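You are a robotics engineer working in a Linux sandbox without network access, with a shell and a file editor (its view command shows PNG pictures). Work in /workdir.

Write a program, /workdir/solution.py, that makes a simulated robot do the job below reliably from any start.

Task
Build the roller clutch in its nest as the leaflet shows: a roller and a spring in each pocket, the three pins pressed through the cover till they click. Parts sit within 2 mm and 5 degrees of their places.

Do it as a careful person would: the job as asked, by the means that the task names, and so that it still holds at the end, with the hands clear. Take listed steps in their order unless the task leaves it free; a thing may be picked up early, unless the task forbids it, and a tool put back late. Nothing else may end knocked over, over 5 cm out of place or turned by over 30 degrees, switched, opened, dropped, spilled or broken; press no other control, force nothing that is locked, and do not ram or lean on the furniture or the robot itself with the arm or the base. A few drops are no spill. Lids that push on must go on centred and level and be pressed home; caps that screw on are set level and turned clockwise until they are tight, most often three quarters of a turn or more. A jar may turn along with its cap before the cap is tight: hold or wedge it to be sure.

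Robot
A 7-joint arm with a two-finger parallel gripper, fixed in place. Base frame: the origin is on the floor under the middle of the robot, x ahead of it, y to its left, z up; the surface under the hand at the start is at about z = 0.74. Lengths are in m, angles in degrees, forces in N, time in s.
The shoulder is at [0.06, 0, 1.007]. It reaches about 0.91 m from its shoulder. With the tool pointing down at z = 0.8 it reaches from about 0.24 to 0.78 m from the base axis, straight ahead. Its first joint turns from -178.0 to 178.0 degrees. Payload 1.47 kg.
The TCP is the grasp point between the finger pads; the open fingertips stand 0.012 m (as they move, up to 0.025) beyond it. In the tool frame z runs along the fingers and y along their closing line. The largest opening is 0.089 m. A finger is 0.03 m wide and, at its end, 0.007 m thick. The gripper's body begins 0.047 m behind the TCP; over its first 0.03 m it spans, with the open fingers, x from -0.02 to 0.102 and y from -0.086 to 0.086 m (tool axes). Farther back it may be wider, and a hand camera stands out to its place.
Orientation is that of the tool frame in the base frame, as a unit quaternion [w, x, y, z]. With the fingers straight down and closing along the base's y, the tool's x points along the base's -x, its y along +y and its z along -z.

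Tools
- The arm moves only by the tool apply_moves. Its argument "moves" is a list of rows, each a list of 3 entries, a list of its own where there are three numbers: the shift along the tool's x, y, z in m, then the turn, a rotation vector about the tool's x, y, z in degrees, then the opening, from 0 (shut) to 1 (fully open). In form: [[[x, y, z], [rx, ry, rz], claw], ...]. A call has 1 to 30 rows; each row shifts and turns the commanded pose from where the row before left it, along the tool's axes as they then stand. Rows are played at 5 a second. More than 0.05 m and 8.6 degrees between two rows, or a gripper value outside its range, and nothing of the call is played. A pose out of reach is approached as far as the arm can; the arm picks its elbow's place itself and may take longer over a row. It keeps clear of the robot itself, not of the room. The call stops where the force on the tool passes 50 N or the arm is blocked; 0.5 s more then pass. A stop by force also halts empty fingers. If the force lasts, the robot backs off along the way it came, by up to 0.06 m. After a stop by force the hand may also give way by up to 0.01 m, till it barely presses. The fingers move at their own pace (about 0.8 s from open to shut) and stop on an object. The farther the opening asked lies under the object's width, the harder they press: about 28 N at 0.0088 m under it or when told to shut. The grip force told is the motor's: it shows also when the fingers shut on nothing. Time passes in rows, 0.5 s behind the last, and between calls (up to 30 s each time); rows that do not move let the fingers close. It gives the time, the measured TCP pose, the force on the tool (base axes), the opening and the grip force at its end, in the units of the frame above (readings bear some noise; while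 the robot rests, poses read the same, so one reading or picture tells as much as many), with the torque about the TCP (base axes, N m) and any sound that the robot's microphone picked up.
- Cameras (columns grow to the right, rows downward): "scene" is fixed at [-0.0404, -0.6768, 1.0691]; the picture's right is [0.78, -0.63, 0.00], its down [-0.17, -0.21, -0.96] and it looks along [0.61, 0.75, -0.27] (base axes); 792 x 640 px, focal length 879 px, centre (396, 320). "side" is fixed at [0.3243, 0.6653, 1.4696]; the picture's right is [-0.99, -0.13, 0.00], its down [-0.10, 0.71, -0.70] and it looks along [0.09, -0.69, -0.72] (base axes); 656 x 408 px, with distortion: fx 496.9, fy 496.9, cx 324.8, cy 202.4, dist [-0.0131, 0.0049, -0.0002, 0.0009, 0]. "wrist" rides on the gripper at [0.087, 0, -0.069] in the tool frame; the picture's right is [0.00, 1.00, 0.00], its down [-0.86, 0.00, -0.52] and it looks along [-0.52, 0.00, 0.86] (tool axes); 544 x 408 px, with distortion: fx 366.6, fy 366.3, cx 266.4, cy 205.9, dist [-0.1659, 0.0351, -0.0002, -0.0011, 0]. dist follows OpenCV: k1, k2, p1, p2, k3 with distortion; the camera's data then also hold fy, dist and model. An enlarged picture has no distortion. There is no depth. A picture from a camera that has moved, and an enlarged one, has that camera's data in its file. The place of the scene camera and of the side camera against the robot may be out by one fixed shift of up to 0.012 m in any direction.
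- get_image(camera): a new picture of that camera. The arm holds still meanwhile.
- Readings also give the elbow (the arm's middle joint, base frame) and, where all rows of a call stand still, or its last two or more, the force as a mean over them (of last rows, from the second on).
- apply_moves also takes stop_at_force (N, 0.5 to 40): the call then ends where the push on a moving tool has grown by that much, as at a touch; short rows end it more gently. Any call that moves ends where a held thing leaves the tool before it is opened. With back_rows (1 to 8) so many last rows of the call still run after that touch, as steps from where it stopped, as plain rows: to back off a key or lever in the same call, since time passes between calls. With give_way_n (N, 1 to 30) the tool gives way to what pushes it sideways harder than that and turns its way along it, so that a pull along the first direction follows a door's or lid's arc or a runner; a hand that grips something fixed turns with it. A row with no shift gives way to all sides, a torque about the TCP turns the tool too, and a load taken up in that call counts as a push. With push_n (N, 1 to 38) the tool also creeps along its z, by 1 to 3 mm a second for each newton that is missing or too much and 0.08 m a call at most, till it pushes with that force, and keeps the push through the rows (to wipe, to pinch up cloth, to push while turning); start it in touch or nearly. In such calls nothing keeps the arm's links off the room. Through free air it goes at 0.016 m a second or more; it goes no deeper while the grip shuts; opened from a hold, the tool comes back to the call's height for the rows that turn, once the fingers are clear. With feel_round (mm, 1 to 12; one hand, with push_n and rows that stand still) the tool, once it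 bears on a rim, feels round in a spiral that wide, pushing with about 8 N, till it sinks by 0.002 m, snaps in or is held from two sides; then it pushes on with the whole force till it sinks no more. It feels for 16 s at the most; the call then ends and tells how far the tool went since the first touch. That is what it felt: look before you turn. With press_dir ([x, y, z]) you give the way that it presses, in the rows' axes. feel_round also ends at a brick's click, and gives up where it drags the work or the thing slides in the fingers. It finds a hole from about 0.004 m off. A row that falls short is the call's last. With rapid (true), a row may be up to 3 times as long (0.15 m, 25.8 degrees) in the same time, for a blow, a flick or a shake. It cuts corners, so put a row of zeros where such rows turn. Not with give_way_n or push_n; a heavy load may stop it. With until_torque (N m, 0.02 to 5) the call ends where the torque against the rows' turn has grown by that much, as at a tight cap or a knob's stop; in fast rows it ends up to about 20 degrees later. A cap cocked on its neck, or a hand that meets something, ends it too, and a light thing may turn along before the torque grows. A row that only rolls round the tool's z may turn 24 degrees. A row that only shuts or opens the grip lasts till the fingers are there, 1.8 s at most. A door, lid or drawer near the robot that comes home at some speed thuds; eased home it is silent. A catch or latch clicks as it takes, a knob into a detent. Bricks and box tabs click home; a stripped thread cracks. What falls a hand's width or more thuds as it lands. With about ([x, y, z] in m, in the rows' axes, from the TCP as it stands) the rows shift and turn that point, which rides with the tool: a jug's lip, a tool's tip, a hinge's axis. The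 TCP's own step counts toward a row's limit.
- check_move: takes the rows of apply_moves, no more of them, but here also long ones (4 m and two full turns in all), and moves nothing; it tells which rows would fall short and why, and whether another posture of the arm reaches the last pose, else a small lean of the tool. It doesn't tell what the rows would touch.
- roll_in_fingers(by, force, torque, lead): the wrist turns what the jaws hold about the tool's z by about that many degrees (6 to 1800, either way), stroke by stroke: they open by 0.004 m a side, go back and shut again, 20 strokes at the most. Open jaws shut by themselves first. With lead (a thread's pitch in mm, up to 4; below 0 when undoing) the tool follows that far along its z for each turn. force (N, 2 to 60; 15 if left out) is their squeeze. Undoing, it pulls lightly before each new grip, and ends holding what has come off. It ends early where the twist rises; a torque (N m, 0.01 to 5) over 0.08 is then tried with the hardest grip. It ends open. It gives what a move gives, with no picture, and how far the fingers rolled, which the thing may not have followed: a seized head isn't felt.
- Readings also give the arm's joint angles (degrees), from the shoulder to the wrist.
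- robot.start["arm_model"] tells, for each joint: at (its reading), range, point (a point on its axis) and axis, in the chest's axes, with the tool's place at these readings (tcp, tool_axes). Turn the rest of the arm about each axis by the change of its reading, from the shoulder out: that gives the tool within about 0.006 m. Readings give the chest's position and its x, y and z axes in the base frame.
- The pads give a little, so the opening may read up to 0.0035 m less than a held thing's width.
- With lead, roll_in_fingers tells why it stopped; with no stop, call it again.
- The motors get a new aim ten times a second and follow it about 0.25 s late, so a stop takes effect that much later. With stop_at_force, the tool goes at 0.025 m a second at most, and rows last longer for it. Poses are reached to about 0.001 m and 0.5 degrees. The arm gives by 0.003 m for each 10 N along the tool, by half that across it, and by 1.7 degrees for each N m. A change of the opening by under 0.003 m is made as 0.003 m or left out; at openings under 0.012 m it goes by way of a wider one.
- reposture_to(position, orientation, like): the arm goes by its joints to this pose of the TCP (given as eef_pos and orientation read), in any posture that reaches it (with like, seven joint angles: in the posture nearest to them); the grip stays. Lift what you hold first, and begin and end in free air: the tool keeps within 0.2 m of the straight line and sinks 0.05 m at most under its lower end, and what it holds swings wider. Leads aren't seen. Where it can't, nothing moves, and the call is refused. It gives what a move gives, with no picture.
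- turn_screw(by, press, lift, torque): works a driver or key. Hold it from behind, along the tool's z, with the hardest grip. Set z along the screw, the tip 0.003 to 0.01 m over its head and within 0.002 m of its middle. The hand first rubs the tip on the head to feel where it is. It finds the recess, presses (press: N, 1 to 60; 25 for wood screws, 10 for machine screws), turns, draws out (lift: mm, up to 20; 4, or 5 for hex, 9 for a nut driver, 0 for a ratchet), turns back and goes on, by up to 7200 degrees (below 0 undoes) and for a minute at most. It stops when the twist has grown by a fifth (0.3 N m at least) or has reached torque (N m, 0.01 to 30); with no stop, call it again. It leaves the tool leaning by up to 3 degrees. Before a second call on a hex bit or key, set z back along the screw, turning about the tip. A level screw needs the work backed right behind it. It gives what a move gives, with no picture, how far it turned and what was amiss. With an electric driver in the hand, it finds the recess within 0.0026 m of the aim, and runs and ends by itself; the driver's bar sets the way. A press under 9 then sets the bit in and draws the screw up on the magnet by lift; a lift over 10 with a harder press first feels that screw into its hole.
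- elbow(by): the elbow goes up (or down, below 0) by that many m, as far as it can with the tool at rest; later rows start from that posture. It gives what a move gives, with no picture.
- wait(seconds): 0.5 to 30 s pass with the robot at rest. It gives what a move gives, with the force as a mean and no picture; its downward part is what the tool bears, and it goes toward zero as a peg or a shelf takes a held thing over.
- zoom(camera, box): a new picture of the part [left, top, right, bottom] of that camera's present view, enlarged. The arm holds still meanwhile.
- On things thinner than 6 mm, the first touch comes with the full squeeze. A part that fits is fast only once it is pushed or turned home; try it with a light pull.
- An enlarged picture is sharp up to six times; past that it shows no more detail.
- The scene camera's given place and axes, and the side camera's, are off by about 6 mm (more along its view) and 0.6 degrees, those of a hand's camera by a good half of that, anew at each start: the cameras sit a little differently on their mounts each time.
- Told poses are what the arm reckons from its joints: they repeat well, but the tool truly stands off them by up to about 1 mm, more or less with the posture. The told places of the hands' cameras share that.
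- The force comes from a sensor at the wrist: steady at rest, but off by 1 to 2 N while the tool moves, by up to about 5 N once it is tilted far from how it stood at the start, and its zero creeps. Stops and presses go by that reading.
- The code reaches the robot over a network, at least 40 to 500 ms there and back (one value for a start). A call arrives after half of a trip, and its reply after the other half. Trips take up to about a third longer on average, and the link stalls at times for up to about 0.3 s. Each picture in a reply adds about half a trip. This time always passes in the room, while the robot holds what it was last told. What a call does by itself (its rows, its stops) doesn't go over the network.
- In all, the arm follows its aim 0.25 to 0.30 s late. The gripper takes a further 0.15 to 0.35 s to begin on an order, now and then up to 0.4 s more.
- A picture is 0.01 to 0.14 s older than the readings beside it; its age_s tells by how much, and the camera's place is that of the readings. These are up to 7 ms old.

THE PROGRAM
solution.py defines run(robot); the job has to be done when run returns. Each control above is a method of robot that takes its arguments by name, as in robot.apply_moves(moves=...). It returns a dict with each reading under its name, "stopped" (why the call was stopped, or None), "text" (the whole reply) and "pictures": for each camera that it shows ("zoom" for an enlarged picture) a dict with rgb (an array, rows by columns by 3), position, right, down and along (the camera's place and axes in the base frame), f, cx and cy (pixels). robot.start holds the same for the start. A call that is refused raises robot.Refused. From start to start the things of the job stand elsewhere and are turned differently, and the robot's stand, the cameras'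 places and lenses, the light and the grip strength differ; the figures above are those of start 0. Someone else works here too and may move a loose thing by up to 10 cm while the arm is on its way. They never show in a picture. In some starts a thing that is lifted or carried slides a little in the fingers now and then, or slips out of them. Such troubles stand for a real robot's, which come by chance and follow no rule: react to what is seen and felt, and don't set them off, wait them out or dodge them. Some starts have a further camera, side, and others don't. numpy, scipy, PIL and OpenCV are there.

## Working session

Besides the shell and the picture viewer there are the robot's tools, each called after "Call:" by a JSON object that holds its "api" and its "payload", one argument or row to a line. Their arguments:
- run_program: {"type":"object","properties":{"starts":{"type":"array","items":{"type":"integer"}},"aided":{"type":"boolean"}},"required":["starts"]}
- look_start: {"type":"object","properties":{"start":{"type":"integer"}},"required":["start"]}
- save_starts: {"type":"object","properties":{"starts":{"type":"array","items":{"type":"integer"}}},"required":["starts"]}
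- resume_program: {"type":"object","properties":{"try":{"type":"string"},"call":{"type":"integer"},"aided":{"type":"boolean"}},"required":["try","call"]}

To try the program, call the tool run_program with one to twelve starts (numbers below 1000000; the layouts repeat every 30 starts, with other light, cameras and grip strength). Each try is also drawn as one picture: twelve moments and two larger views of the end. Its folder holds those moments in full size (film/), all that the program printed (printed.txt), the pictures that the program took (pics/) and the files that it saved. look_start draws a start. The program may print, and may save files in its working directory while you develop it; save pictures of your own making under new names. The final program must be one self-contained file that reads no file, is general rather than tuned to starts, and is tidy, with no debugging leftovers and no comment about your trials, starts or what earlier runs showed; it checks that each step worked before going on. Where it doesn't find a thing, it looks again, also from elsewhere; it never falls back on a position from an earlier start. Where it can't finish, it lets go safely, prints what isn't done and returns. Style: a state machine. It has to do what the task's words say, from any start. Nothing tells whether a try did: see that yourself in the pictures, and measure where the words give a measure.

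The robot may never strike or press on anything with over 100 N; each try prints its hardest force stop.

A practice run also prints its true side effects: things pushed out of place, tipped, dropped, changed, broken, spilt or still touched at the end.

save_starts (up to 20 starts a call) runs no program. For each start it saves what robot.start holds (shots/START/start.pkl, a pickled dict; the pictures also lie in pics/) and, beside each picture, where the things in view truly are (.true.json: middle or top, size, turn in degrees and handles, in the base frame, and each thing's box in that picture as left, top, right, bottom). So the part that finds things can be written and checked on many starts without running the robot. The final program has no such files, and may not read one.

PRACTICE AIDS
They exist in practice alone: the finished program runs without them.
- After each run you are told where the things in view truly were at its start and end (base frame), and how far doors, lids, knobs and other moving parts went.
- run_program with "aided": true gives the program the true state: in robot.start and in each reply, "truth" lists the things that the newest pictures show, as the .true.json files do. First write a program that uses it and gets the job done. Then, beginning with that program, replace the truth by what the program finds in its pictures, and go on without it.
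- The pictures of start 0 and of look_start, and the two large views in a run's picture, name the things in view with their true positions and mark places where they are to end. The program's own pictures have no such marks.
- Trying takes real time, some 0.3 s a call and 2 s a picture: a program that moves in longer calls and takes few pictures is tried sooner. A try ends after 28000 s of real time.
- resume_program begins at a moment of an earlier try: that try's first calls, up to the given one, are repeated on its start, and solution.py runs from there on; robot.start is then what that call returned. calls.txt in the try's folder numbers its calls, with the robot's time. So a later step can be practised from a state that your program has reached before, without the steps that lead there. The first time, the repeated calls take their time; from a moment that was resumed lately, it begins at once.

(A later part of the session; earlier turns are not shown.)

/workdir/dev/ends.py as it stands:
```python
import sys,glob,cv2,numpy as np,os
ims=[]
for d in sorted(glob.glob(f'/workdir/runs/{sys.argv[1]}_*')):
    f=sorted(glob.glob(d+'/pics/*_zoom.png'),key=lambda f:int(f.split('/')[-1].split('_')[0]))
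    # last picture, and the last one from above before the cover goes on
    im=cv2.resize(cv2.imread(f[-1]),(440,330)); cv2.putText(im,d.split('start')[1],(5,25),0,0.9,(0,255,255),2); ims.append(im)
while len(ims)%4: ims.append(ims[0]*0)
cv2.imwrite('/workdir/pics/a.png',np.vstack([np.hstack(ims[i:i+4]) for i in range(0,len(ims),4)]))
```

Call:
{"api": "run_program", "payload": {
  "starts": [301,305,309,314,319,323,326,328],
  "aided": true
}}

```text
start 301: the program ran to its end; ended at 1091 s after 589 calls; force stops 0; side effects: none; picture: runs/036_start301/film.png
truly, at the start (base frame, m): clutch roller middle [0.406, 0.254, 0.749], turned 108.0 degrees; accordion spring middle [0.475, 0.301, 0.749], turned -85.0 degrees; clutch roller middle [0.7, 0.258, 0.746], turned 41.0 degrees; accordion spring middle [0.438, 0.454, 0.749], turned 30.0 degrees; clutch roller middle [0.616, 0.016, 0.749], turned 126.0 degrees; accordion spring middle [0.776, 0.285, 0.749], turned 45.0 degrees; clutch roller middle [0.446, 0.223, 0.749], turned 169.0 degrees; accordion spring middle [0.65, 0.17, 0.749], turned -12.0 degrees; clutch roller middle [0.477, 0.223, 0.749], turned -18.0 degrees; accordion spring middle [0.457, 0.405, 0.749], turned -127.0 degrees; clutch roller middle [0.348, 0.249, 0.749], turned -166.0 degrees; accordion spring middle [0.408, 0.308, 0.749], turned 148.0 degrees; bronze thrust ring middle [0.684, 0.294, 0.744], turned -168.0 degrees; inner race middle [0.459, -0.007, 0.757], turned 65.0 degrees; clutch cover middle [0.4, 0.108, 0.748], turned -28.0 degrees; locking pin middle [0.621, -0.075, 0.752], turned -145.0 degrees
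truly, at the end (base frame, m): clutch roller middle [0.406, 0.254, 0.749], turned 108.0 degrees; accordion spring middle [0.475, 0.301, 0.749], turned -85.0 degrees; clutch roller middle [0.7, 0.258, 0.746], turned 41.0 degrees; accordion spring middle [0.438, 0.454, 0.749], turned 30.0 degrees; clutch roller middle [0.616, 0.016, 0.749], turned 126.0 degrees; accordion spring middle [0.776, 0.285, 0.749], turned 45.0 degrees; clutch roller middle [0.446, 0.223, 0.749], turned 169.0 degrees; accordion spring middle [0.65, 0.17, 0.749], turned -12.0 degrees; clutch roller middle [0.477, 0.223, 0.749], turned -18.0 degrees; accordion spring middle [0.457, 0.405, 0.749], turned -127.0 degrees; clutch roller middle [0.348, 0.249, 0.749], turned -166.0 degrees; accordion spring middle [0.408, 0.308, 0.749], turned 148.0 degrees; bronze thrust ring middle [0.568, 0.112, 0.774], turned 71.0 degrees; inner race middle [0.459, -0.007, 0.757], turned 65.0 degrees; clutch cover middle [0.4, 0.108, 0.748], turned -28.0 degrees; locking pin middle [0.621, -0.075, 0.752], turned -145.0 degrees
carry: tossed
carry: tossed
No ring can be found and fetched.
Not done: ring, race, roller, roller, roller, roller, roller, roller, spring, spring, spring, spring, spring, spring, cover, pin, pin, pin

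start 305: the program ran to its end; ended at 1179 s after 727 calls; force stops 0; side effects: none; picture: runs/036_start305/film.png
truly, at the start (base frame, m): clutch roller middle [0.677, 0.26, 0.749], turned 24.0 degrees; accordion spring middle [0.453, 0.347, 0.749], turned -98.0 degrees; clutch roller middle [0.429, 0.219, 0.749], turned 32.0 degrees; accordion spring middle [0.669, 0.358, 0.749], turned 73.0 degrees; clutch roller middle [0.474, 0.105, 0.749], turned 97.0 degrees; accordion spring middle [0.415, 0.294, 0.749], turned 152.0 degrees; clutch roller middle [0.379, 0.369, 0.749], turned -68.0 degrees; accordion spring middle [0.468, 0.389, 0.749], turned -174.0 degrees; clutch roller middle [0.444, 0.005, 0.749], turned 103.0 degrees; accordion spring middle [0.603, 0.023, 0.749], turned 95.0 degrees; clutch roller middle [0.363, 0.272, 0.749], turned -4.0 degrees; accordion spring middle [0.728, 0.112, 0.749], turned 50.0 degrees; bronze thrust ring middle [0.712, 0.175, 0.744], turned 33.0 degrees; inner race middle [0.515, -0.263, 0.757], turned -133.0 degrees; clutch cover middle [0.516, -0.079, 0.748], turned -17.0 degrees; locking pin middle [0.641, -0.028, 0.752], turned 14.0 degrees
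truly, at the end (base frame, m): clutch roller middle [0.677, 0.26, 0.749], turned 24.0 degrees; accordion spring middle [0.453, 0.347, 0.749], turned -98.0 degrees; clutch roller middle [0.429, 0.219, 0.749], turned 32.0 degrees; accordion spring middle [0.669, 0.358, 0.749], turned 73.0 degrees; clutch roller middle [0.474, 0.105, 0.749], turned 97.0 degrees; accordion spring middle [0.415, 0.294, 0.749], turned 152.0 degrees; clutch roller middle [0.379, 0.369, 0.749], turned -68.0 degrees; accordion spring middle [0.468, 0.389, 0.749], turned -174.0 degrees; clutch roller middle [0.444, 0.005, 0.749], turned 103.0 degrees; accordion spring middle [0.603, 0.023, 0.749], turned 95.0 degrees; clutch roller middle [0.363, 0.272, 0.749], turned -4.0 degrees; accordion spring middle [0.728, 0.112, 0.749], turned 50.0 degrees; bronze thrust ring middle [0.568, 0.171, 0.76], turned -28.0 degrees; inner race middle [0.568, 0.169, 0.785], turned 3.0 degrees; clutch cover middle [0.516, -0.079, 0.748], turned -17.0 degrees; locking pin middle [0.641, -0.028, 0.752], turned 14.0 degrees
carry: tossed
carry: tossed
approach: the race cannot be grasped where it is
approach: the race cannot be grasped where it is
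No race can be found and fetched.
Not done: race, roller, roller, roller, roller, roller, roller, spring, spring, spring, spring, spring, spring, cover, pin, pin, pin

start 309: the program ran to its end; ended at 1357 s after 706 calls; force stops 0; side effects: none; picture: runs/036_start309/film.png
truly, at the start (base frame, m): clutch roller middle [0.394, 0.244, 0.749], turned -119.0 degrees; accordion spring middle [0.721, 0.29, 0.749], turned 88.0 degrees; clutch roller middle [0.431, 0.274, 0.749], turned 69.0 degrees; accordion spring middle [0.532, 0.456, 0.749], turned 120.0 degrees; clutch roller middle [0.459, 0.436, 0.749], turned 53.0 degrees; accordion spring middle [0.501, 0.17, 0.749], turned -98.0 degrees; clutch roller middle [0.408, 0.137, 0.749], turned 59.0 degrees; accordion spring middle [0.445, 0.352, 0.749], turned 113.0 degrees; clutch roller middle [0.51, 0.103, 0.749], turned -178.0 degrees; accordion spring middle [0.569, 0.038, 0.749], turned -32.0 degrees; clutch roller middle [0.449, -0.041, 0.749], turned 56.0 degrees; accordion spring middle [0.779, 0.162, 0.749], turned 97.0 degrees; bronze thrust ring middle [0.506, -0.139, 0.744], turned -153.0 degrees; inner race middle [0.565, -0.286, 0.757], turned -24.0 degrees; clutch cover middle [0.633, -0.072, 0.748], turned 105.0 degrees; locking pin middle [0.518, -0.06, 0.752], turned -169.0 degrees
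truly, at the end (base frame, m): clutch roller middle [0.394, 0.244, 0.749], turned -119.0 degrees; accordion spring middle [0.721, 0.29, 0.749], turned 88.0 degrees; clutch roller middle [0.431, 0.274, 0.749], turned 69.0 degrees; accordion spring middle [0.532, 0.456, 0.749], turned 120.0 degrees; clutch roller middle [0.459, 0.436, 0.749], turned 53.0 degrees; accordion spring middle [0.501, 0.17, 0.749], turned -98.0 degrees; clutch roller middle [0.408, 0.137, 0.749], turned 59.0 degrees; accordion spring middle [0.445, 0.352, 0.749], turned 113.0 degrees; clutch roller middle [0.51, 0.103, 0.749], turned -178.0 degrees; accordion spring middle [0.569, 0.038, 0.749], turned -32.0 degrees; clutch roller middle [0.449, -0.041, 0.749], turned 56.0 degrees; accordion spring middle [0.779, 0.162, 0.749], turned 97.0 degrees; bronze thrust ring middle [0.627, 0.116, 0.775], turned 57.0 degrees; inner race middle [0.565, -0.286, 0.757], turned -24.0 degrees; clutch cover middle [0.633, -0.072, 0.748], turned 105.0 degrees; locking pin middle [0.518, -0.06, 0.752], turned -169.0 degrees
carry: tossed
carry: tossed
carry: tossed
No ring can be found and fetched.
Not done: ring, race, roller, roller, roller, roller, roller, roller, spring, spring, spring, spring, spring, spring, cover, pin, pin, pin

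start 314: the program ran to its end; ended at 781 s after 522 calls; force stops 0; side effects: none; picture: runs/036_start314/film.png
truly, at the start (base frame, m): clutch roller middle [0.747, 0.329, 0.749], turned -80.0 degrees; accordion spring middle [0.342, 0.229, 0.749], turned 38.0 degrees; clutch roller middle [0.553, 0.5, 0.749], turned 52.0 degrees; accordion spring middle [0.68, 0.093, 0.749], turned -115.0 degrees; clutch roller middle [0.426, 0.184, 0.749], turned -119.0 degrees; accordion spring middle [0.67, 0.327, 0.749], turned -55.0 degrees; clutch roller middle [0.482, 0.529, 0.749], turned 170.0 degrees; accordion spring middle [0.649, 0.198, 0.749], turned -103.0 degrees; clutch roller middle [0.391, 0.193, 0.749], turned 18.0 degrees; accordion spring middle [0.714, 0.233, 0.749], turned 34.0 degrees; clutch roller middle [0.66, 0.237, 0.749], turned -66.0 degrees; accordion spring middle [0.714, 0.341, 0.749], turned -54.0 degrees; bronze thrust ring middle [0.421, 0.079, 0.744], turned -13.0 degrees; inner race middle [0.446, -0.174, 0.757], turned 40.0 degrees; clutch cover middle [0.609, -0.017, 0.748], turned -55.0 degrees; locking pin middle [0.432, -0.031, 0.752], turned -137.0 degrees
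truly, at the end (base frame, m): clutch roller middle [0.747, 0.329, 0.749], turned -80.0 degrees; accordion spring middle [0.342, 0.229, 0.749], turned 38.0 degrees; clutch roller middle [0.553, 0.5, 0.749], turned 52.0 degrees; accordion spring middle [0.68, 0.093, 0.749], turned -115.0 degrees; clutch roller middle [0.426, 0.184, 0.749], turned -119.0 degrees; accordion spring middle [0.67, 0.327, 0.749], turned -55.0 degrees; clutch roller middle [0.482, 0.529, 0.749], turned 170.0 degrees; accordion spring middle [0.649, 0.198, 0.749], turned -103.0 degrees; clutch roller middle [0.391, 0.193, 0.749], turned 18.0 degrees; accordion spring middle [0.714, 0.233, 0.749], turned 34.0 degrees; clutch roller middle [0.66, 0.237, 0.749], turned -66.0 degrees; accordion spring middle [0.714, 0.341, 0.749], turned -54.0 degrees; bronze thrust ring middle [0.559, 0.165, 0.775], turned -37.0 degrees; inner race middle [0.446, -0.174, 0.757], turned 40.0 degrees; clutch cover middle [0.609, -0.017, 0.748], turned -55.0 degrees; locking pin middle [0.432, -0.031, 0.752], turned -137.0 degrees
carry: tossed
No ring can be found and fetched.
Not done: ring, race, roller, roller, roller, roller, roller, roller, spring, spring, spring, spring, spring, spring, cover, pin, pin, pin

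start 319: the program ran to its end; ended at 2615 s after 1690 calls; force stops 0; side effects: none; picture: runs/036_start319/film.png
truly, at the start (base frame, m): clutch roller middle [0.607, -0.125, 0.749], turned 174.0 degrees; accordion spring middle [0.714, 0.33, 0.749], turned 143.0 degrees; clutch roller middle [0.787, 0.234, 0.749], turned -40.0 degrees; accordion spring middle [0.76, 0.201, 0.749], turned 37.0 degrees; clutch roller middle [0.694, -0.099, 0.749], turned -57.0 degrees; accordion spring middle [0.758, -0.08, 0.749], turned 1.0 degrees; clutch roller middle [0.559, 0.126, 0.749], turned 157.0 degrees; accordion spring middle [0.801, 0.139, 0.749], turned -86.0 degrees; clutch roller middle [0.521, -0.044, 0.749], turned -7.0 degrees; accordion spring middle [0.567, 0.04, 0.749], turned 23.0 degrees; clutch roller middle [0.73, -0.118, 0.749], turned -67.0 degrees; accordion spring middle [0.549, 0.228, 0.749], turned -89.0 degrees; bronze thrust ring middle [0.534, -0.177, 0.744], turned 120.0 degrees; inner race middle [0.502, 0.042, 0.757], turned -9.0 degrees; clutch cover middle [0.574, -0.356, 0.748], turned -114.0 degrees; locking pin middle [0.63, -0.252, 0.752], turned 142.0 degrees
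truly, at the end (base frame, m): clutch roller middle [0.607, -0.125, 0.749], turned 174.0 degrees; accordion spring middle [0.714, 0.33, 0.749], turned 143.0 degrees; clutch roller middle [0.787, 0.234, 0.749], turned -40.0 degrees; accordion spring middle [0.76, 0.201, 0.749], turned 37.0 degrees; clutch roller middle [0.694, -0.099, 0.749], turned -57.0 degrees; accordion spring middle [0.758, -0.08, 0.749], turned 1.0 degrees; clutch roller middle [0.559, 0.126, 0.749], turned 157.0 degrees; accordion spring middle [0.801, 0.139, 0.749], turned -86.0 degrees; clutch roller middle [0.521, -0.044, 0.749], turned -7.0 degrees; accordion spring middle [0.567, 0.04, 0.749], turned 23.0 degrees; clutch roller middle [0.73, -0.118, 0.749], turned -67.0 degrees; accordion spring middle [0.549, 0.228, 0.749], turned -89.0 degrees; bronze thrust ring middle [0.668, 0.019, 0.76], turned -142.0 degrees; inner race middle [0.668, 0.02, 0.788], turned -32.0 degrees; clutch cover middle [0.574, -0.356, 0.748], turned -114.0 degrees; locking pin middle [0.63, -0.252, 0.752], turned 142.0 degrees
carry: tossed
carry: tossed
carry: tossed
pick: the fingers closed to 0.0 mm, not on the ring
pick: the fingers met something on their way down to the ring
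fish_out: the part slipped out of the fingers
carry: the part slipped out of the fingers
carry: tossed
approach: the race cannot be grasped where it is
approach: the race cannot be grasped where it is
approach: the race cannot be grasped where it is
No race can be found and fetched.
Not done: race, roller, roller, roller, roller, roller, roller, spring, spring, spring, spring, spring, spring, cover, pin, pin, pin

start 323: the program ran to its end; ended at 1333 s after 878 calls; force stops 0; side effects: none; picture: runs/036_start323/film.png
truly, at the start (base frame, m): clutch roller middle [0.435, 0.049, 0.749], turned -121.0 degrees; accordion spring middle [0.484, 0.137, 0.749], turned 70.0 degrees; clutch roller middle [0.448, 0.239, 0.749], turned 109.0 degrees; accordion spring middle [0.602, 0.439, 0.749], turned 81.0 degrees; clutch roller middle [0.709, 0.396, 0.749], turned -45.0 degrees; accordion spring middle [0.485, 0.244, 0.749], turned 125.0 degrees; clutch roller middle [0.722, 0.227, 0.749], turned -8.0 degrees; accordion spring middle [0.407, 0.444, 0.749], turned 8.0 degrees; clutch roller middle [0.435, 0.273, 0.749], turned -105.0 degrees; accordion spring middle [0.691, 0.128, 0.749], turned -133.0 degrees; clutch roller middle [0.688, 0.014, 0.749], turned 40.0 degrees; accordion spring middle [0.654, 0.219, 0.749], turned -84.0 degrees; bronze thrust ring middle [0.431, -0.033, 0.744], turned 81.0 degrees; inner race middle [0.433, -0.311, 0.757], turned -20.0 degrees; clutch cover middle [0.575, -0.058, 0.748], turned -26.0 degrees; locking pin middle [0.472, -0.171, 0.752], turned 48.0 degrees
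truly, at the end (base frame, m): clutch roller middle [0.435, 0.049, 0.749], turned -121.0 degrees; accordion spring middle [0.484, 0.137, 0.749], turned 70.0 degrees; clutch roller middle [0.448, 0.239, 0.749], turned 109.0 degrees; accordion spring middle [0.602, 0.439, 0.749], turned 81.0 degrees; clutch roller middle [0.709, 0.396, 0.749], turned -45.0 degrees; accordion spring middle [0.485, 0.244, 0.749], turned 125.0 degrees; clutch roller middle [0.722, 0.227, 0.749], turned -8.0 degrees; accordion spring middle [0.407, 0.444, 0.749], turned 8.0 degrees; clutch roller middle [0.435, 0.273, 0.749], turned -105.0 degrees; accordion spring middle [0.691, 0.128, 0.749], turned -133.0 degrees; clutch roller middle [0.688, 0.014, 0.749], turned 40.0 degrees; accordion spring middle [0.654, 0.219, 0.749], turned -84.0 degrees; bronze thrust ring middle [0.568, 0.123, 0.77], turned 105.0 degrees; inner race middle [0.433, -0.311, 0.757], turned -20.0 degrees; clutch cover middle [0.575, -0.058, 0.748], turned -26.0 degrees; locking pin middle [0.472, -0.171, 0.752], turned 48.0 degrees
carry: tossed
pick: the fingers closed to 0.0 mm, not on the ring
pick: the fingers closed to 0.0 mm, not on the ring
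approach: the ring cannot be grasped where it is
approach: the ring cannot be grasped where it is
approach: the ring cannot be grasped where it is
No ring can be found and fetched.
Not done: ring, race, roller, roller, roller, roller, roller, roller, spring, spring, spring, spring, spring, spring, cover, pin, pin, pin

start 326: the program ran to its end; ended at 1547 s after 970 calls; force stops 0; side effects: none; picture: runs/036_start326/film.png
truly, at the start (base frame, m): clutch roller middle [0.758, 0.315, 0.749], turned 9.0 degrees; accordion spring middle [0.442, 0.131, 0.749], turned -173.0 degrees; clutch roller middle [0.721, 0.15, 0.749], turned -65.0 degrees; accordion spring middle [0.741, 0.233, 0.749], turned 25.0 degrees; clutch roller middle [0.764, 0.427, 0.749], turned -113.0 degrees; accordion spring middle [0.735, 0.061, 0.749], turned -36.0 degrees; clutch roller middle [0.467, 0.097, 0.749], turned -41.0 degrees; accordion spring middle [0.424, 0.346, 0.749], turned 61.0 degrees; clutch roller middle [0.558, 0.019, 0.749], turned -79.0 degrees; accordion spring middle [0.76, 0.131, 0.749], turned -148.0 degrees; clutch roller middle [0.504, 0.1, 0.749], turned -144.0 degrees; accordion spring middle [0.482, 0.207, 0.749], turned 0.0 degrees; bronze thrust ring middle [0.475, -0.169, 0.744], turned -115.0 degrees; inner race middle [0.748, -0.123, 0.757], turned -174.0 degrees; clutch cover middle [0.398, -0.043, 0.748], turned 97.0 degrees; locking pin middle [0.485, -0.272, 0.752], turned 166.0 degrees
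truly, at the end (base frame, m): clutch roller middle [0.758, 0.315, 0.749], turned 9.0 degrees; accordion spring middle [0.442, 0.131, 0.749], turned -173.0 degrees; clutch roller middle [0.721, 0.15, 0.749], turned -65.0 degrees; accordion spring middle [0.741, 0.233, 0.749], turned 25.0 degrees; clutch roller middle [0.764, 0.427, 0.749], turned -113.0 degrees; accordion spring middle [0.735, 0.061, 0.749], turned -36.0 degrees; clutch roller middle [0.467, 0.097, 0.749], turned -41.0 degrees; accordion spring middle [0.424, 0.346, 0.749], turned 61.0 degrees; clutch roller middle [0.558, 0.019, 0.749], turned -79.0 degrees; accordion spring middle [0.76, 0.131, 0.749], turned -148.0 degrees; clutch roller middle [0.504, 0.1, 0.749], turned -144.0 degrees; accordion spring middle [0.482, 0.207, 0.749], turned 0.0 degrees; bronze thrust ring middle [0.621, 0.118, 0.77], turned -84.0 degrees; inner race middle [0.748, -0.123, 0.757], turned -174.0 degrees; clutch cover middle [0.398, -0.043, 0.748], turned 97.0 degrees; locking pin middle [0.485, -0.272, 0.752], turned 166.0 degrees
carry: tossed
pick: the fingers closed to 0.0 mm, not on the ring
pick: the fingers closed to 0.0 mm, not on the ring
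approach: the ring cannot be grasped where it is
pick: the fingers closed to 0.0 mm, not on the ring
approach: the ring cannot be grasped where it is
approach: the ring cannot be grasped where it is
No ring can be found and fetched.
Not done: ring, race, roller, roller, roller, roller, roller, roller, spring, spring, spring, spring, spring, spring, cover, pin, pin, pin

start 328: the program ran to its end; ended at 2992 s after 1770 calls; force stops 0; side effects: none; picture: runs/036_start328/film.png
truly, at the start (base frame, m): clutch roller middle [0.5, 0.189, 0.749], turned 16.0 degrees; accordion spring middle [0.385, 0.264, 0.749], turned 32.0 degrees; clutch roller middle [0.638, 0.014, 0.749], turned 69.0 degrees; accordion spring middle [0.415, 0.23, 0.749], turned 75.0 degrees; clutch roller middle [0.617, -0.072, 0.749], turned -64.0 degrees; accordion spring middle [0.422, 0.348, 0.749], turned -1.0 degrees; clutch roller middle [0.75, 0.365, 0.749], turned -49.0 degrees; accordion spring middle [0.726, 0.205, 0.749], turned -140.0 degrees; clutch roller middle [0.475, 0.34, 0.749], turned -170.0 degrees; accordion spring middle [0.783, 0.433, 0.749], turned -52.0 degrees; clutch roller middle [0.707, -0.001, 0.749], turned -54.0 degrees; accordion spring middle [0.546, 0.457, 0.749], turned 76.0 degrees; bronze thrust ring middle [0.738, -0.102, 0.744], turned 149.0 degrees; inner race middle [0.637, -0.319, 0.757], turned -27.0 degrees; clutch cover middle [0.781, -0.219, 0.748], turned 149.0 degrees; locking pin middle [0.609, -0.038, 0.752], turned -21.0 degrees
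truly, at the end (base frame, m): clutch roller middle [0.5, 0.189, 0.749], turned 16.0 degrees; accordion spring middle [0.385, 0.264, 0.749], turned 32.0 degrees; clutch roller middle [0.638, 0.014, 0.749], turned 69.0 degrees; accordion spring middle [0.415, 0.23, 0.749], turned 75.0 degrees; clutch roller middle [0.617, -0.072, 0.749], turned -64.0 degrees; accordion spring middle [0.422, 0.348, 0.749], turned -1.0 degrees; clutch roller middle [0.75, 0.365, 0.749], turned -49.0 degrees; accordion spring middle [0.726, 0.205, 0.749], turned -140.0 degrees; clutch roller middle [0.475, 0.34, 0.749], turned -170.0 degrees; accordion spring middle [0.783, 0.433, 0.749], turned -52.0 degrees; clutch roller middle [0.707, -0.001, 0.749], turned -54.0 degrees; accordion spring middle [0.546, 0.457, 0.749], turned 76.0 degrees; bronze thrust ring middle [0.618, 0.12, 0.76], turned -175.0 degrees; inner race middle [0.619, 0.12, 0.788], turned 27.0 degrees; clutch cover middle [0.781, -0.219, 0.748], turned 149.0 degrees; locking pin middle [0.609, -0.038, 0.752], turned -21.0 degrees
carry: tossed
carry: tossed
pick: the fingers closed to 0.0 mm, not on the ring
pick: the fingers closed to 0.0 mm, not on the ring
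pick: the fingers closed to 0.0 mm, not on the ring
carry: tossed
carry: tossed
approach: the race cannot be grasped where it is
pick: the fingers closed to 0.0 mm, not on the race
approach: the race cannot be grasped where it is
approach: the race cannot be grasped where it is
pick: the fingers met something on their way down to the race
approach: the race cannot be grasped where it is
approach: the race cannot be grasped where it is
No race can be found and fetched.
Not done: race, roller, roller, roller, roller, roller, roller, spring, spring, spring, spring, spring, spring, cover, pin, pin, pin
```

```bash
cd /workdir && for r in runs/036_*; do echo == $r; grep -E "TOSS|stray|inspect|wider|grasp|^!!|seat r|MISSED (ring|race)" $r/log.txt | cut -c1-150 | uniq | head -34; done
```

```text
== runs/036_start301
  inspect ring [683.7 293.8   4.2] y60 t0 s0.73 foot 0.2 moved [-0.2  1.1 -1. ] true[684. 294.   4.] y-168.0 t0
  grasp fit [683.73 293.8   26.02] tw95 pitch0.0 c0.32 o58
  TOSS [-10.43  21.78   3.2 ]
!! carry Mishap('tossed')
  seat ring0 0 d[ 1.1  0.3 -0. ] y-0.0 s0.15
  stray ring [559.4 140.8  47.9] y180 t0 s0.56
  inspect ring [559.4 140.8  48.3] y-0 t0 s0.68 foot 44.3 moved [0.1 0.1 0.5] true[559. 141.  48.] y86.0 t0
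  grasp fit [559.42 140.85  70.02] tw4 pitch0.0 c0.01 o58
  TOSS [ 1.41 -8.34  0.68]
!! carry Mishap('tossed')
  seat ring0 0 d[-0.2 -1.4  0.3] y-0.0 s0.16
  stray ring [568.  109.9  34.5] y100 t50 s0.27
  stray ring [568.  109.9  34.8] y100 t51 s0.25
  MISSED ring [568. 112.  34.] r7 y71.0 t61
  stray ring [568.  108.9  33.3] y99 t50 s0.24
  MISSED ring [568. 112.  34.] r7 y71.0 t61
  stray ring [567.9 109.   33.9] y99 t50 s0.25
  MISSED ring [568. 112.  34.] r7 y71.0 t61
  stray ring [568.  108.9  33.9] y99 t51 s0.25
  MISSED ring [568. 112.  34.] r7 y71.0 t61
  stray ring [568.  109.9  34.6] y100 t50 s0.25
  MISSED ring [568. 112.  34.] r7 y71.0 t61
  stray ring [567.9 109.9  34.6] y100 t51 s0.25
  MISSED ring [568. 112.  34.] r7 y71.0 t61
== runs/036_start305
  inspect ring [713.  174.2   3.6] y-60 t0 s0.67 foot -0.4 moved [ 0.  -0.4 -0.3] true[712. 175.   4.] y33.0 t0
  grasp fit [712.98 174.24  26.02] tw55 pitch0.0 c0.18 o58
  TOSS [-5.66 -2.54  4.79]
!! carry Mishap('tossed')
  seat ring0 1 d[ 0.1 -0.4  0.4] y0.0 s0.62 true[0.6 0.8 0. ] y3 t0
  seat ring0 1 d[ 0.1 -0.4  0.2] y0.0 s0.62 true[0.6 0.7 0. ] y3 t0
  inspect race [ 514.9 -264.    16.7] y-60 t0 s0.71 foot -0.3 moved [-0.1 -0.2  0.1] true[ 515. -263.   17.] y-133.0 t0
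  grasp fit [ 514.87 -263.96   46.77] tw0 pitch0.0 c0.00 o52
  TOSS [ 5.1  20.13  4.16]
!! carry Mishap('tossed')
  seat race1 0 d[ 0.  -1.4 -0.4] y0.0 s0.11 true[-0.4  0.9  4. ] y33 t90
  stray race [568.5 168.8  53.6] y0 t0 s0.13
  MISSED race [568. 169.  45.] r1 y3.0 t90
  inspect race [560.  556.5  26.4] y90 t85 s0.36 foot 1.1 moved [7.7 3.4 5. ] 
!! approach Mishap('the race cannot be grasped where it is')
  seat race1 0 d[-1.5 -1.2  0.3] y-0.0 s0.12 true[-0.5  0.8  4. ] y33 t90
  stray race [568.4 169.1  53.9] y-0 t0 s0.14
  MISSED race [568. 169.  45.] r1 y3.0 t90
  stray race [568.5 169.   53.6] y-0 t0 s0.13
  MISSED race [568. 169.  45.] r1 y3.0 t90
  stray race [568.5 169.   53.5] y-0 t0 s0.14
  MISSED race [568. 169.  45.] r1 y3.0 t90
  stray race [568.5 169.   53.8] y-0 t0 s0.13
  MISSED race [568. 169.  45.] r1 y3.0 t90
  stray race [568.4 168.9  48.2] y-0 t0 s0.12
  MISSED race [568. 169.  45.] r1 y3.0 t90
  inspect race [558.1 543.5  37.4] y-101 t40 s0.18 foot 8.9 moved [ 5.4 -6.7  4.9] 
  wider race [558.2 548.3  36.2] y104 t41 s0.17 foot 7.7 moved [ 5.5 -1.9  3.7] 
  stray race [569.9 167.3  54. ] y-0 t0 s0.11
  MISSED race [568. 169.  45.] r1 y3.0 t90
  inspect race [560.5 560.9  25.3] y-90 t87 s0.37 foot 0.4 moved [ 2.1 -6.   5. ] 
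!! approach Mishap('the race cannot be grasped where it is')
  seat race1 0 d[-1.5 -1.2  0.8] y0.0 s0.13 true[-0.3  0.7  4. ] y33 t90
  stray race [568.4 170.3  61. ] y0 t0 s0.13
== runs/036_start309
  inspect ring [ 506.1 -138.9    4. ] y0 t0 s0.76 foot -0.0 moved [-0.   0.4  0.3] true[ 506. -139.    4.] y-153.0 t0
  grasp fit [ 506.15 -138.86   26.02] tw-3 pitch0.0 c0.01 o58
  TOSS [16.58  5.1   3.82]
!! carry Mishap('tossed')
  seat ring0 0 d[ 1.1 -0.5  0.2] y0.0 s0.23
  stray ring [630.5 123.6  37.2] y-142 t68 s0.40
  inspect ring [630.  123.6  36.1] y-142 t67 s0.53 foot 12.5 moved [-0.5  0.  -1.1] true[630. 124.  37.] y-96.0 t66
  grasp pinch [635.98 127.73  74.39] tw-68 pitch0.0 c2.23 o22
  inspect ring [454.6  11.7   4.3] y-60 t0 s0.68 foot 0.3 moved [-4.   3.8  0.3] true[454.  12.   4.] y61.0 t180
  grasp fit [454.63  11.69  26.02] tw28 pitch0.0 c0.09 o58
  TOSS [-22.1    5.2    0.42]
!! carry Mishap('tossed')
  seat ring0 0 d[1.1 0.1 0.3] y0.0 s0.25
  stray ring [598.4 124.   47.8] y-30 t24 s0.59
  inspect ring [598.5 123.6  47.8] y-60 t25 s0.81 foot 34.2 moved [ 0.1 -0.3 -0. ] true[598. 124.  48.] y48.0 t156
  grasp erect [607.55 117.7   69.63] tw-45 pitch0.0 c1.38 o58
  inspect ring [455.7  36.2   4.1] y0 t0 s0.76 foot 0.1 moved [-0.7  0.9  0. ] true[455.  37.   4.] y45.0 t180
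  grasp fit [455.66  36.19  26.02] tw5 pitch0.0 c0.02 o58
  TOSS [13.72 -4.51  1.74]
!! carry Mishap('tossed')
  seat ring0 0 d[ 0.1  1.5 -0.3] y-0.0 s0.21
  stray ring [618.2 107.6  38.1] y-16 t90 s0.26
  MISSED ring [627. 116.  35.] r9 y57.0 t115
  stray ring [629.  115.7  35.2] y159 t69 s0.24
  MISSED ring [627. 116.  35.] r9 y57.0 t115
  inspect ring [568.9 474.3  22.9] y118 t76 s0.51 foot -1.1 moved [ 4.3  5.2 -3.4] 
  wider ring [568.9 473.7  26.6] y91 t77 s0.51 foot 2.3 moved [4.4 4.7 0.2] 
  stray ring [628.8 115.6  35.1] y159 t68 s0.24
  MISSED ring [627. 116.  35.] r9 y57.0 t115
  stray ring [618.4 108.4  38.3] y168 t90 s0.25
  MISSED ring [627. 116.  35.] r9 y57.0 t115
  stray ring [629.  115.7  35.2] y159 t69 s0.28
  inspect ring [637.3 113.3  35.5] y-18 t90 s0.29 foot 11.4 moved [ 8.3 -2.4  0.3] true[627. 116.  35.] y57.0 t115
  wider ring [617.9 120.   21.4] y89 t0 s0.20 foot 17.4 moved [-11.    4.4 -13.8] 
== runs/036_start314
  inspect ring [419.2  78.    4.9] y-0 t0 s0.83 foot 0.9 moved [-0.6 -0.1 -0.5] true[421.  79.   4.] y-13.0 t0
  grasp fit [419.21  77.95  26.02] tw-2 pitch0.0 c0.01 o58
  TOSS [-15.29 -13.54   0.23]
!! carry Mishap('tossed')
  seat ring0 0 d[ 0.2 -1.4  0.3] y0.0 s0.28
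  stray ring [555.1 168.8  36.8] y40 t70 s0.23
  MISSED ring [559. 165.  35.] r9 y-37.0 t68
  stray ring [555.1 168.9  36.8] y40 t70 s0.22
  MISSED ring [559. 165.  35.] r9 y-37.0 t68
  inspect None foot  moved  
  wider None foot  moved  
  stray ring [555.3 168.7  37.5] y40 t70 s0.23
  MISSED ring [559. 165.  35.] r9 y-37.0 t68
  stray ring [555.1 168.9  37.2] y40 t70 s0.21
  MISSED ring [559. 165.  35.] r9 y-37.0 t68
  stray ring [555.6 167.2  37.5] y40 t68 s0.23
  MISSED ring [559. 165.  35.] r9 y-37.0 t68
  stray ring [566.8 169.   14.6] y0 t0 s0.22
  MISSED ring [559. 165.  35.] r9 y-37.0 t68
  stray ring [555.  168.9  36.7] y40 t70 s0.23
  MISSED ring [559. 165.  35.] r9 y-37.0 t68
  inspect ring [572.6 508.5  22.4] y105 t64 s0.40 foot -0.8 moved [-8.2 -4.1 -1.9] 
  wider ring [581.6 532.8  23.8] y94 t61 s0.19 foot 1.0 moved [ 0.7 20.2 -0.5] 
== runs/036_start319
  inspect ring [ 533.9 -177.2    3.7] y-0 t0 s0.76 foot -0.3 moved [-1.3  0.  -1.6] true[ 534. -177.    4.] y120.0 t0
  grasp fit [ 533.9  -177.24   26.02] tw1 pitch0.0 c0.00 o58
  TOSS [ 17.85 -17.91   7.51]
!! carry Mishap('tossed')
  seat ring0 0 d[ 1.3 -0.  -0.4] y0.0 s0.21
  stray ring [686.2   2.3  47.5] y-0 t0 s0.62
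  inspect ring [686.1   2.4  48.1] y-120 t0 s0.69 foot 44.1 moved [-0.1  0.   0.6] true[686.   2.  48.] y147.0 t0
  grasp fit [686.08   2.37  70.02] tw-0 pitch0.0 c0.00 o58
  TOSS [-16.7  -26.45   4.94]
!! carry Mishap('tossed')
  seat ring0 0 d[ 1.3 -0.8  0.2] y0.0 s0.22
  stray ring [650.7  -6.4  47.3] y-60 t0 s0.67
  inspect ring [650.9  -6.5  47.6] y-120 t0 s0.73 foot 43.6 moved [ 0.2 -0.1  0.3] true[651.  -6.  48.] y147.0 t0
  grasp fit [650.88  -6.51  70.02] tw1 pitch0.0 c0.00 o58
  TOSS [-14.74  -5.6    3.85]
!! carry Mishap('tossed')
  seat ring0 0 d[0.  1.2 1.2] y0.0 s0.21
  stray ring [655.9  13.8  38.2] y-153 t91 s0.28
  MISSED ring [664.  17.  36.] r5 y114.0 t90
  inspect ring [663.   14.3  43.4] y122 t91 s0.51 foot 19.5 moved [7.1 0.5 5.2] true[664.  17.  36.] y114.0 t90
  inspect None foot  moved  true[664.  17.  36.] y114.0 t90
  wider ring [664.2  13.4  46.5] y4 t90 s0.57 foot 22.5 moved [ 1.2 -0.9  3.1] true[664.  17.  36.] y114.0 t90
  grasp pinch [664.11  13.37  85.85] tw-68 pitch0.0 c2.23 o18
!! pick Mishap('the fingers closed to 0.0 mm, not on the ring')
  seat ring0 0 d[-0.5 -1.3  0.1] y0.0 s0.22
  stray ring [655.7  14.8  36.8] y-153 t91 s0.24
  MISSED ring [663.  17.  36.] r6 y114.0 t90
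  inspect None foot  moved  
  wider None foot  moved  
  stray ring [655.6  15.1  36.9] y-153 t91 s0.25
  MISSED ring [663.  17.  36.] r6 y114.0 t90
  inspect ring [738.6 244.4  28.1] y-116 t87 s0.55 foot 4.1 moved [ 9.3 -8.5  5. ] 
  wider ring [730.9 254.2  22.7] y-96 t91 s0.32 foot -1.3 moved [ 1.6  1.2 -0.4] 
  stray ring [655.5  14.8  36.3] y-153 t91 s0.24
== runs/036_start323
  inspect ring [431.  -33.1   4. ] y-120 t0 s0.78 foot -0.0 moved [-0.5 -1.  -0.6] true[431. -33.   4.] y81.0 t0
  grasp fit [431.04 -33.11  26.02] tw5 pitch0.0 c0.02 o58
  TOSS [2.89 5.79 7.66]
!! carry Mishap('tossed')
  seat ring0 0 d[-1.1  0.7  0.5] y0.0 s0.34 true[3.3 0.1 9. ] y15 t40
  stray ring [568.  122.6  29.7] y-81 t37 s0.44
  inspect ring [568.2 122.8  29.8] y-88 t39 s0.81 foot 11.4 moved [0.3 0.2 0.1] true[568. 123.  29.] y105.0 t40
  inspect ring [568.1 122.9  29.5] y-72 t39 s0.60 foot 11.3 moved [-0.1  0.1 -0.8] true[568. 123.  29.] y105.0 t40
  grasp pinch [567.73 138.1   69.49] tw-14 pitch0.0 c3.85 o22
!! pick Mishap('the fingers closed to 0.0 mm, not on the ring')
  seat ring0 0 d[-1.1  0.5  1. ] y0.0 s0.34 true[ 3.4  0.3 10. ] y16 t39
  stray ring [568.1 123.9  28.1] y-81 t32 s0.43
  stray ring [568.2 123.9  28.2] y-81 t32 s0.42
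  inspect ring [568.4 122.8  30. ] y-77 t39 s0.75 foot 12.0 moved [ 0.2 -1.   1.7] true[568. 123.  30.] y106.0 t39
  inspect ring [568.1 123.   29.5] y-98 t39 s0.76 foot 11.5 moved [-0.3  0.2 -0.5] true[568. 123.  30.] y106.0 t39
  grasp pinch [567.82 137.84  68.97] tw-14 pitch0.0 c7.85 o17
!! pick Mishap('the fingers closed to 0.0 mm, not on the ring')
  seat ring0 0 d[-1.1  0.6  0.8] y0.0 s0.35 true[ 3.2  0.4 10. ] y15 t38
  stray ring [567.8 123.7  28.1] y-99 t33 s0.42
  stray ring [568.2 123.9  28.4] y-81 t33 s0.44
  inspect ring [594.9 473.5  27.8] y88 t67 s0.42 foot 4.1 moved [-8.4  6.   2.9] 
  wider ring [581.2 478.8  25.8] y109 t61 s0.27 foot 3.0 moved [-22.1  11.2   1. ] 
  stray ring [568.2 123.7  28.3] y-81 t34 s0.43
  inspect ring [568.6 122.8  29.1] y-84 t38 s0.73 foot 11.3 moved [ 0.5 -0.9  0.8] true[568. 123.  30.] y105.0 t38
!! approach Mishap('the ring cannot be grasped where it is')
  seat ring0 0 d[-1.1  0.6  1. ] y0.0 s0.37 true[ 3.   0.4 10. ] y15 t38
  stray ring [567.8 123.8  28.2] y-99 t33 s0.43
  stray ring [567.9 123.7  28.3] y-99 t34 s0.46
  inspect ring [568.9 122.8  27.4] y-92 t38 s0.61 foot 9.5 moved [ 1.1 -0.9 -1. ] true[568. 123.  30.] y105.0 t38
!! approach Mishap('the ring cannot be grasped where it is')
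  seat ring0 0 d[-1.1  0.5  0.8] y0.0 s0.38 true[ 3.2  0.4 10. ] y15 t38
  stray ring [567.8 123.7  28.2] y-99 t34 s0.45
  stray ring [567.9 123.7  28.4] y-99 t34 s0.43
  stray ring [568.2 123.7  28.6] y-81 t35 s0.45
== runs/036_start326
  inspect ring [ 474.4 -168.7    4. ] y0 t0 s0.82 foot -0.0 moved [ 0.2  0.3 -1. ] true[ 475. -169.    4.] y-115.0 t0
  grasp fit [ 474.39 -168.67   26.02] tw2 pitch0.0 c0.01 o58
  TOSS [ 9.02 -9.53  7.92]
!! carry Mishap('tossed')
  seat ring0 0 d[-0.5  1.4  0.8] y0.0 s0.26 true[-1.  -3.4 10. ] y-55 t39
  stray ring [620.1 119.   29. ] y160 t35 s0.39
  inspect ring [620.5 118.5  29.7] y147 t39 s0.73 foot 11.5 moved [ 0.3 -0.4  0.6] true[621. 119.  30.] y-85.0 t39
  inspect ring [620.5 118.8  29.6] y139 t39 s0.62 foot 11.3 moved [ 0.   0.3 -0.6] true[621. 119.  30.] y-85.0 t39
  grasp pinch [634.28 112.58  69.6 ] tw54 pitch0.0 c3.98 o22
!! pick Mishap('the fingers closed to 0.0 mm, not on the ring')
  seat ring0 0 d[ 1.  -0.1  0.3] y0.0 s0.30 true[-2.  -3.2 10. ] y-55 t38
  stray ring [620.2 118.9  29.9] y160 t37 s0.46
  inspect None foot  moved  
  wider None foot  moved  
  stray ring [620.2 118.9  30.2] y160 t37 s0.48
  inspect ring [620.3 118.6  29.8] y156 t38 s0.57 foot 11.8 moved [ 0.2 -0.3 -0.4] true[621. 118.  30.] y-85.0 t38
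  grasp pinch [634.51 112.29  68.92] tw-125 pitch0.0 c4.22 o17
!! pick Mishap('the fingers closed to 0.0 mm, not on the ring')
  seat ring0 0 d[ 1.  -0.4  0.2] y-0.0 s0.28 true[-1.8 -3.1 10. ] y-54 t37
  stray ring [620.3 118.4  30.2] y160 t37 s0.54
  inspect None foot  moved  
  wider None foot  moved  
  stray ring [620.4 118.4  29.6] y159 t37 s0.57
  inspect ring [620.7 118.5  30.1] y150 t37 s0.68 foot 12.6 moved [0.3 0.1 0.6] true[621. 118.  30.] y-84.0 t37
!! approach Mishap('the ring cannot be grasped where it is')
  seat ring0 0 d[ 1.   0.  -0.3] y-0.0 s0.29 true[-1.9 -3.1 10. ] y-54 t37
  stray ring [620.4 118.5  29.6] y159 t37 s0.57
  stray ring [620.5 118.5  29.8] y159 t37 s0.56
  inspect ring [658.2 223.2  27.6] y88 t89 s0.63 foot 3.6 moved [1.1 0.9 4.8] 
  grasp pinch [658.16 223.03  67.04] tw-20 pitch0.0 c2.07 o18
!! pick Mishap('the fingers closed to 0.0 mm, not on the ring')
  seat ring0 0 d[ 1.5 -0.1  0.1] y-0.0 s0.27 true[-1.9 -3.2 10. ] y-54 t37
  stray ring [620.3 118.5  29.7] y160 t37 s0.49
  stray ring [620.4 118.8  30.1] y159 t37 s0.59
== runs/036_start328
  inspect ring [ 738.7 -102.2    4.4] y60 t0 s0.68 foot 0.4 moved [-0.1 -0.4 -0.4] true[ 738. -102.    4.] y149.0 t0
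  grasp fit [ 738.75 -102.22   26.02] tw-1 pitch0.0 c0.00 o58
  TOSS [-8.5  -3.77  0.61]
!! carry Mishap('tossed')
  seat ring0 0 d[ 1.4 -0.5  0.5] y-0.0 s0.27
  stray ring [613.9 116.3  34.1] y39 t54 s0.41
  inspect ring [612.9 115.9  33.9] y21 t57 s0.72 foot 11.7 moved [-1.  -0.4 -0.3] true[612. 116.  34.] y149.0 t57
  grasp pinch [604.97 110.87  71.39] tw-69 pitch0.0 c2.24 o24
  inspect ring [456.9  91.8   4.2] y120 t0 s0.78 foot 0.2 moved [-6.7 10.8  0.2] true[456.  92.   4.] y-131.0 t0
  inspect ring [456.9  91.7   3.9] y120 t0 s0.82 foot -0.1 moved [-0.  -0.1 -0.1] true[456.  92.   4.] y-131.0 t0
  grasp fit [456.92  91.75  26.02] tw-3 pitch0.0 c0.01 o58
  TOSS [11.6  -7.84  0.23]
!! carry Mishap('tossed')
  seat ring0 0 d[ 0.8 -1.  -0.9] y-0.0 s0.23
  stray ring [623.  117.8  36.7] y-29 t90 s0.46
  inspect ring [624.2 121.2  43.4] y150 t88 s0.60 foot 19.3 moved [1.2 3.5 6.7] true[622. 118.  36.] y-119.0 t90
  grasp pinch [624.76 120.9   82.91] tw48 pitch0.0 c2.16 o18
!! pick Mishap('the fingers closed to 0.0 mm, not on the ring')
  seat ring0 0 d[ 0.4 -0.9 -0.4] y0.0 s0.20
  stray ring [622.9 117.   36.4] y-29 t90 s0.56
  inspect ring [623.8 120.4  43.4] y151 t88 s0.66 foot 19.3 moved [1.  3.4 7. ] true[622. 117.  36.] y-119.0 t90
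  grasp pinch [624.35 120.12  82.88] tw49 pitch0.0 c6.17 o18
!! pick Mishap('the fingers closed to 0.0 mm, not on the ring')
  seat ring0 0 d[-1.  -1.   0.2] y0.0 s0.28
  stray ring [612.5 122.8  33.8] y-21 t54 s0.28
  inspect None foot  moved  
  wider None foot  moved  
  stray ring [612.4 122.8  33.7] y-21 t54 s0.29
  inspect ring [681.9 375.7  23.2] y179 t92 s0.35 foot -0.9 moved [ 3.1  6.1 -0.9] 
  wider ring [682.3 351.9  22.7] y180 t93 s0.47 foot -1.4 moved [  3.5 -17.7  -1.4] 
  stray ring [612.5 122.8  33.5] y-21 t53 s0.29
  stray ring [612.5 122.7  33.6] y-21 t53 s0.29
  inspect ring [562.9 467.4  28.9] y155 t87 s0.41 foot 4.9 moved [ 2.4 -4.6  5.4] 
  wider ring [567.5 462.8  24.3] y-90 t95 s0.49 foot 0.1 moved [ 7.  -9.1  0.7] 
```

```bash
cd /workdir && python3 dev/ends.py 036
```

```text
(no output)
```

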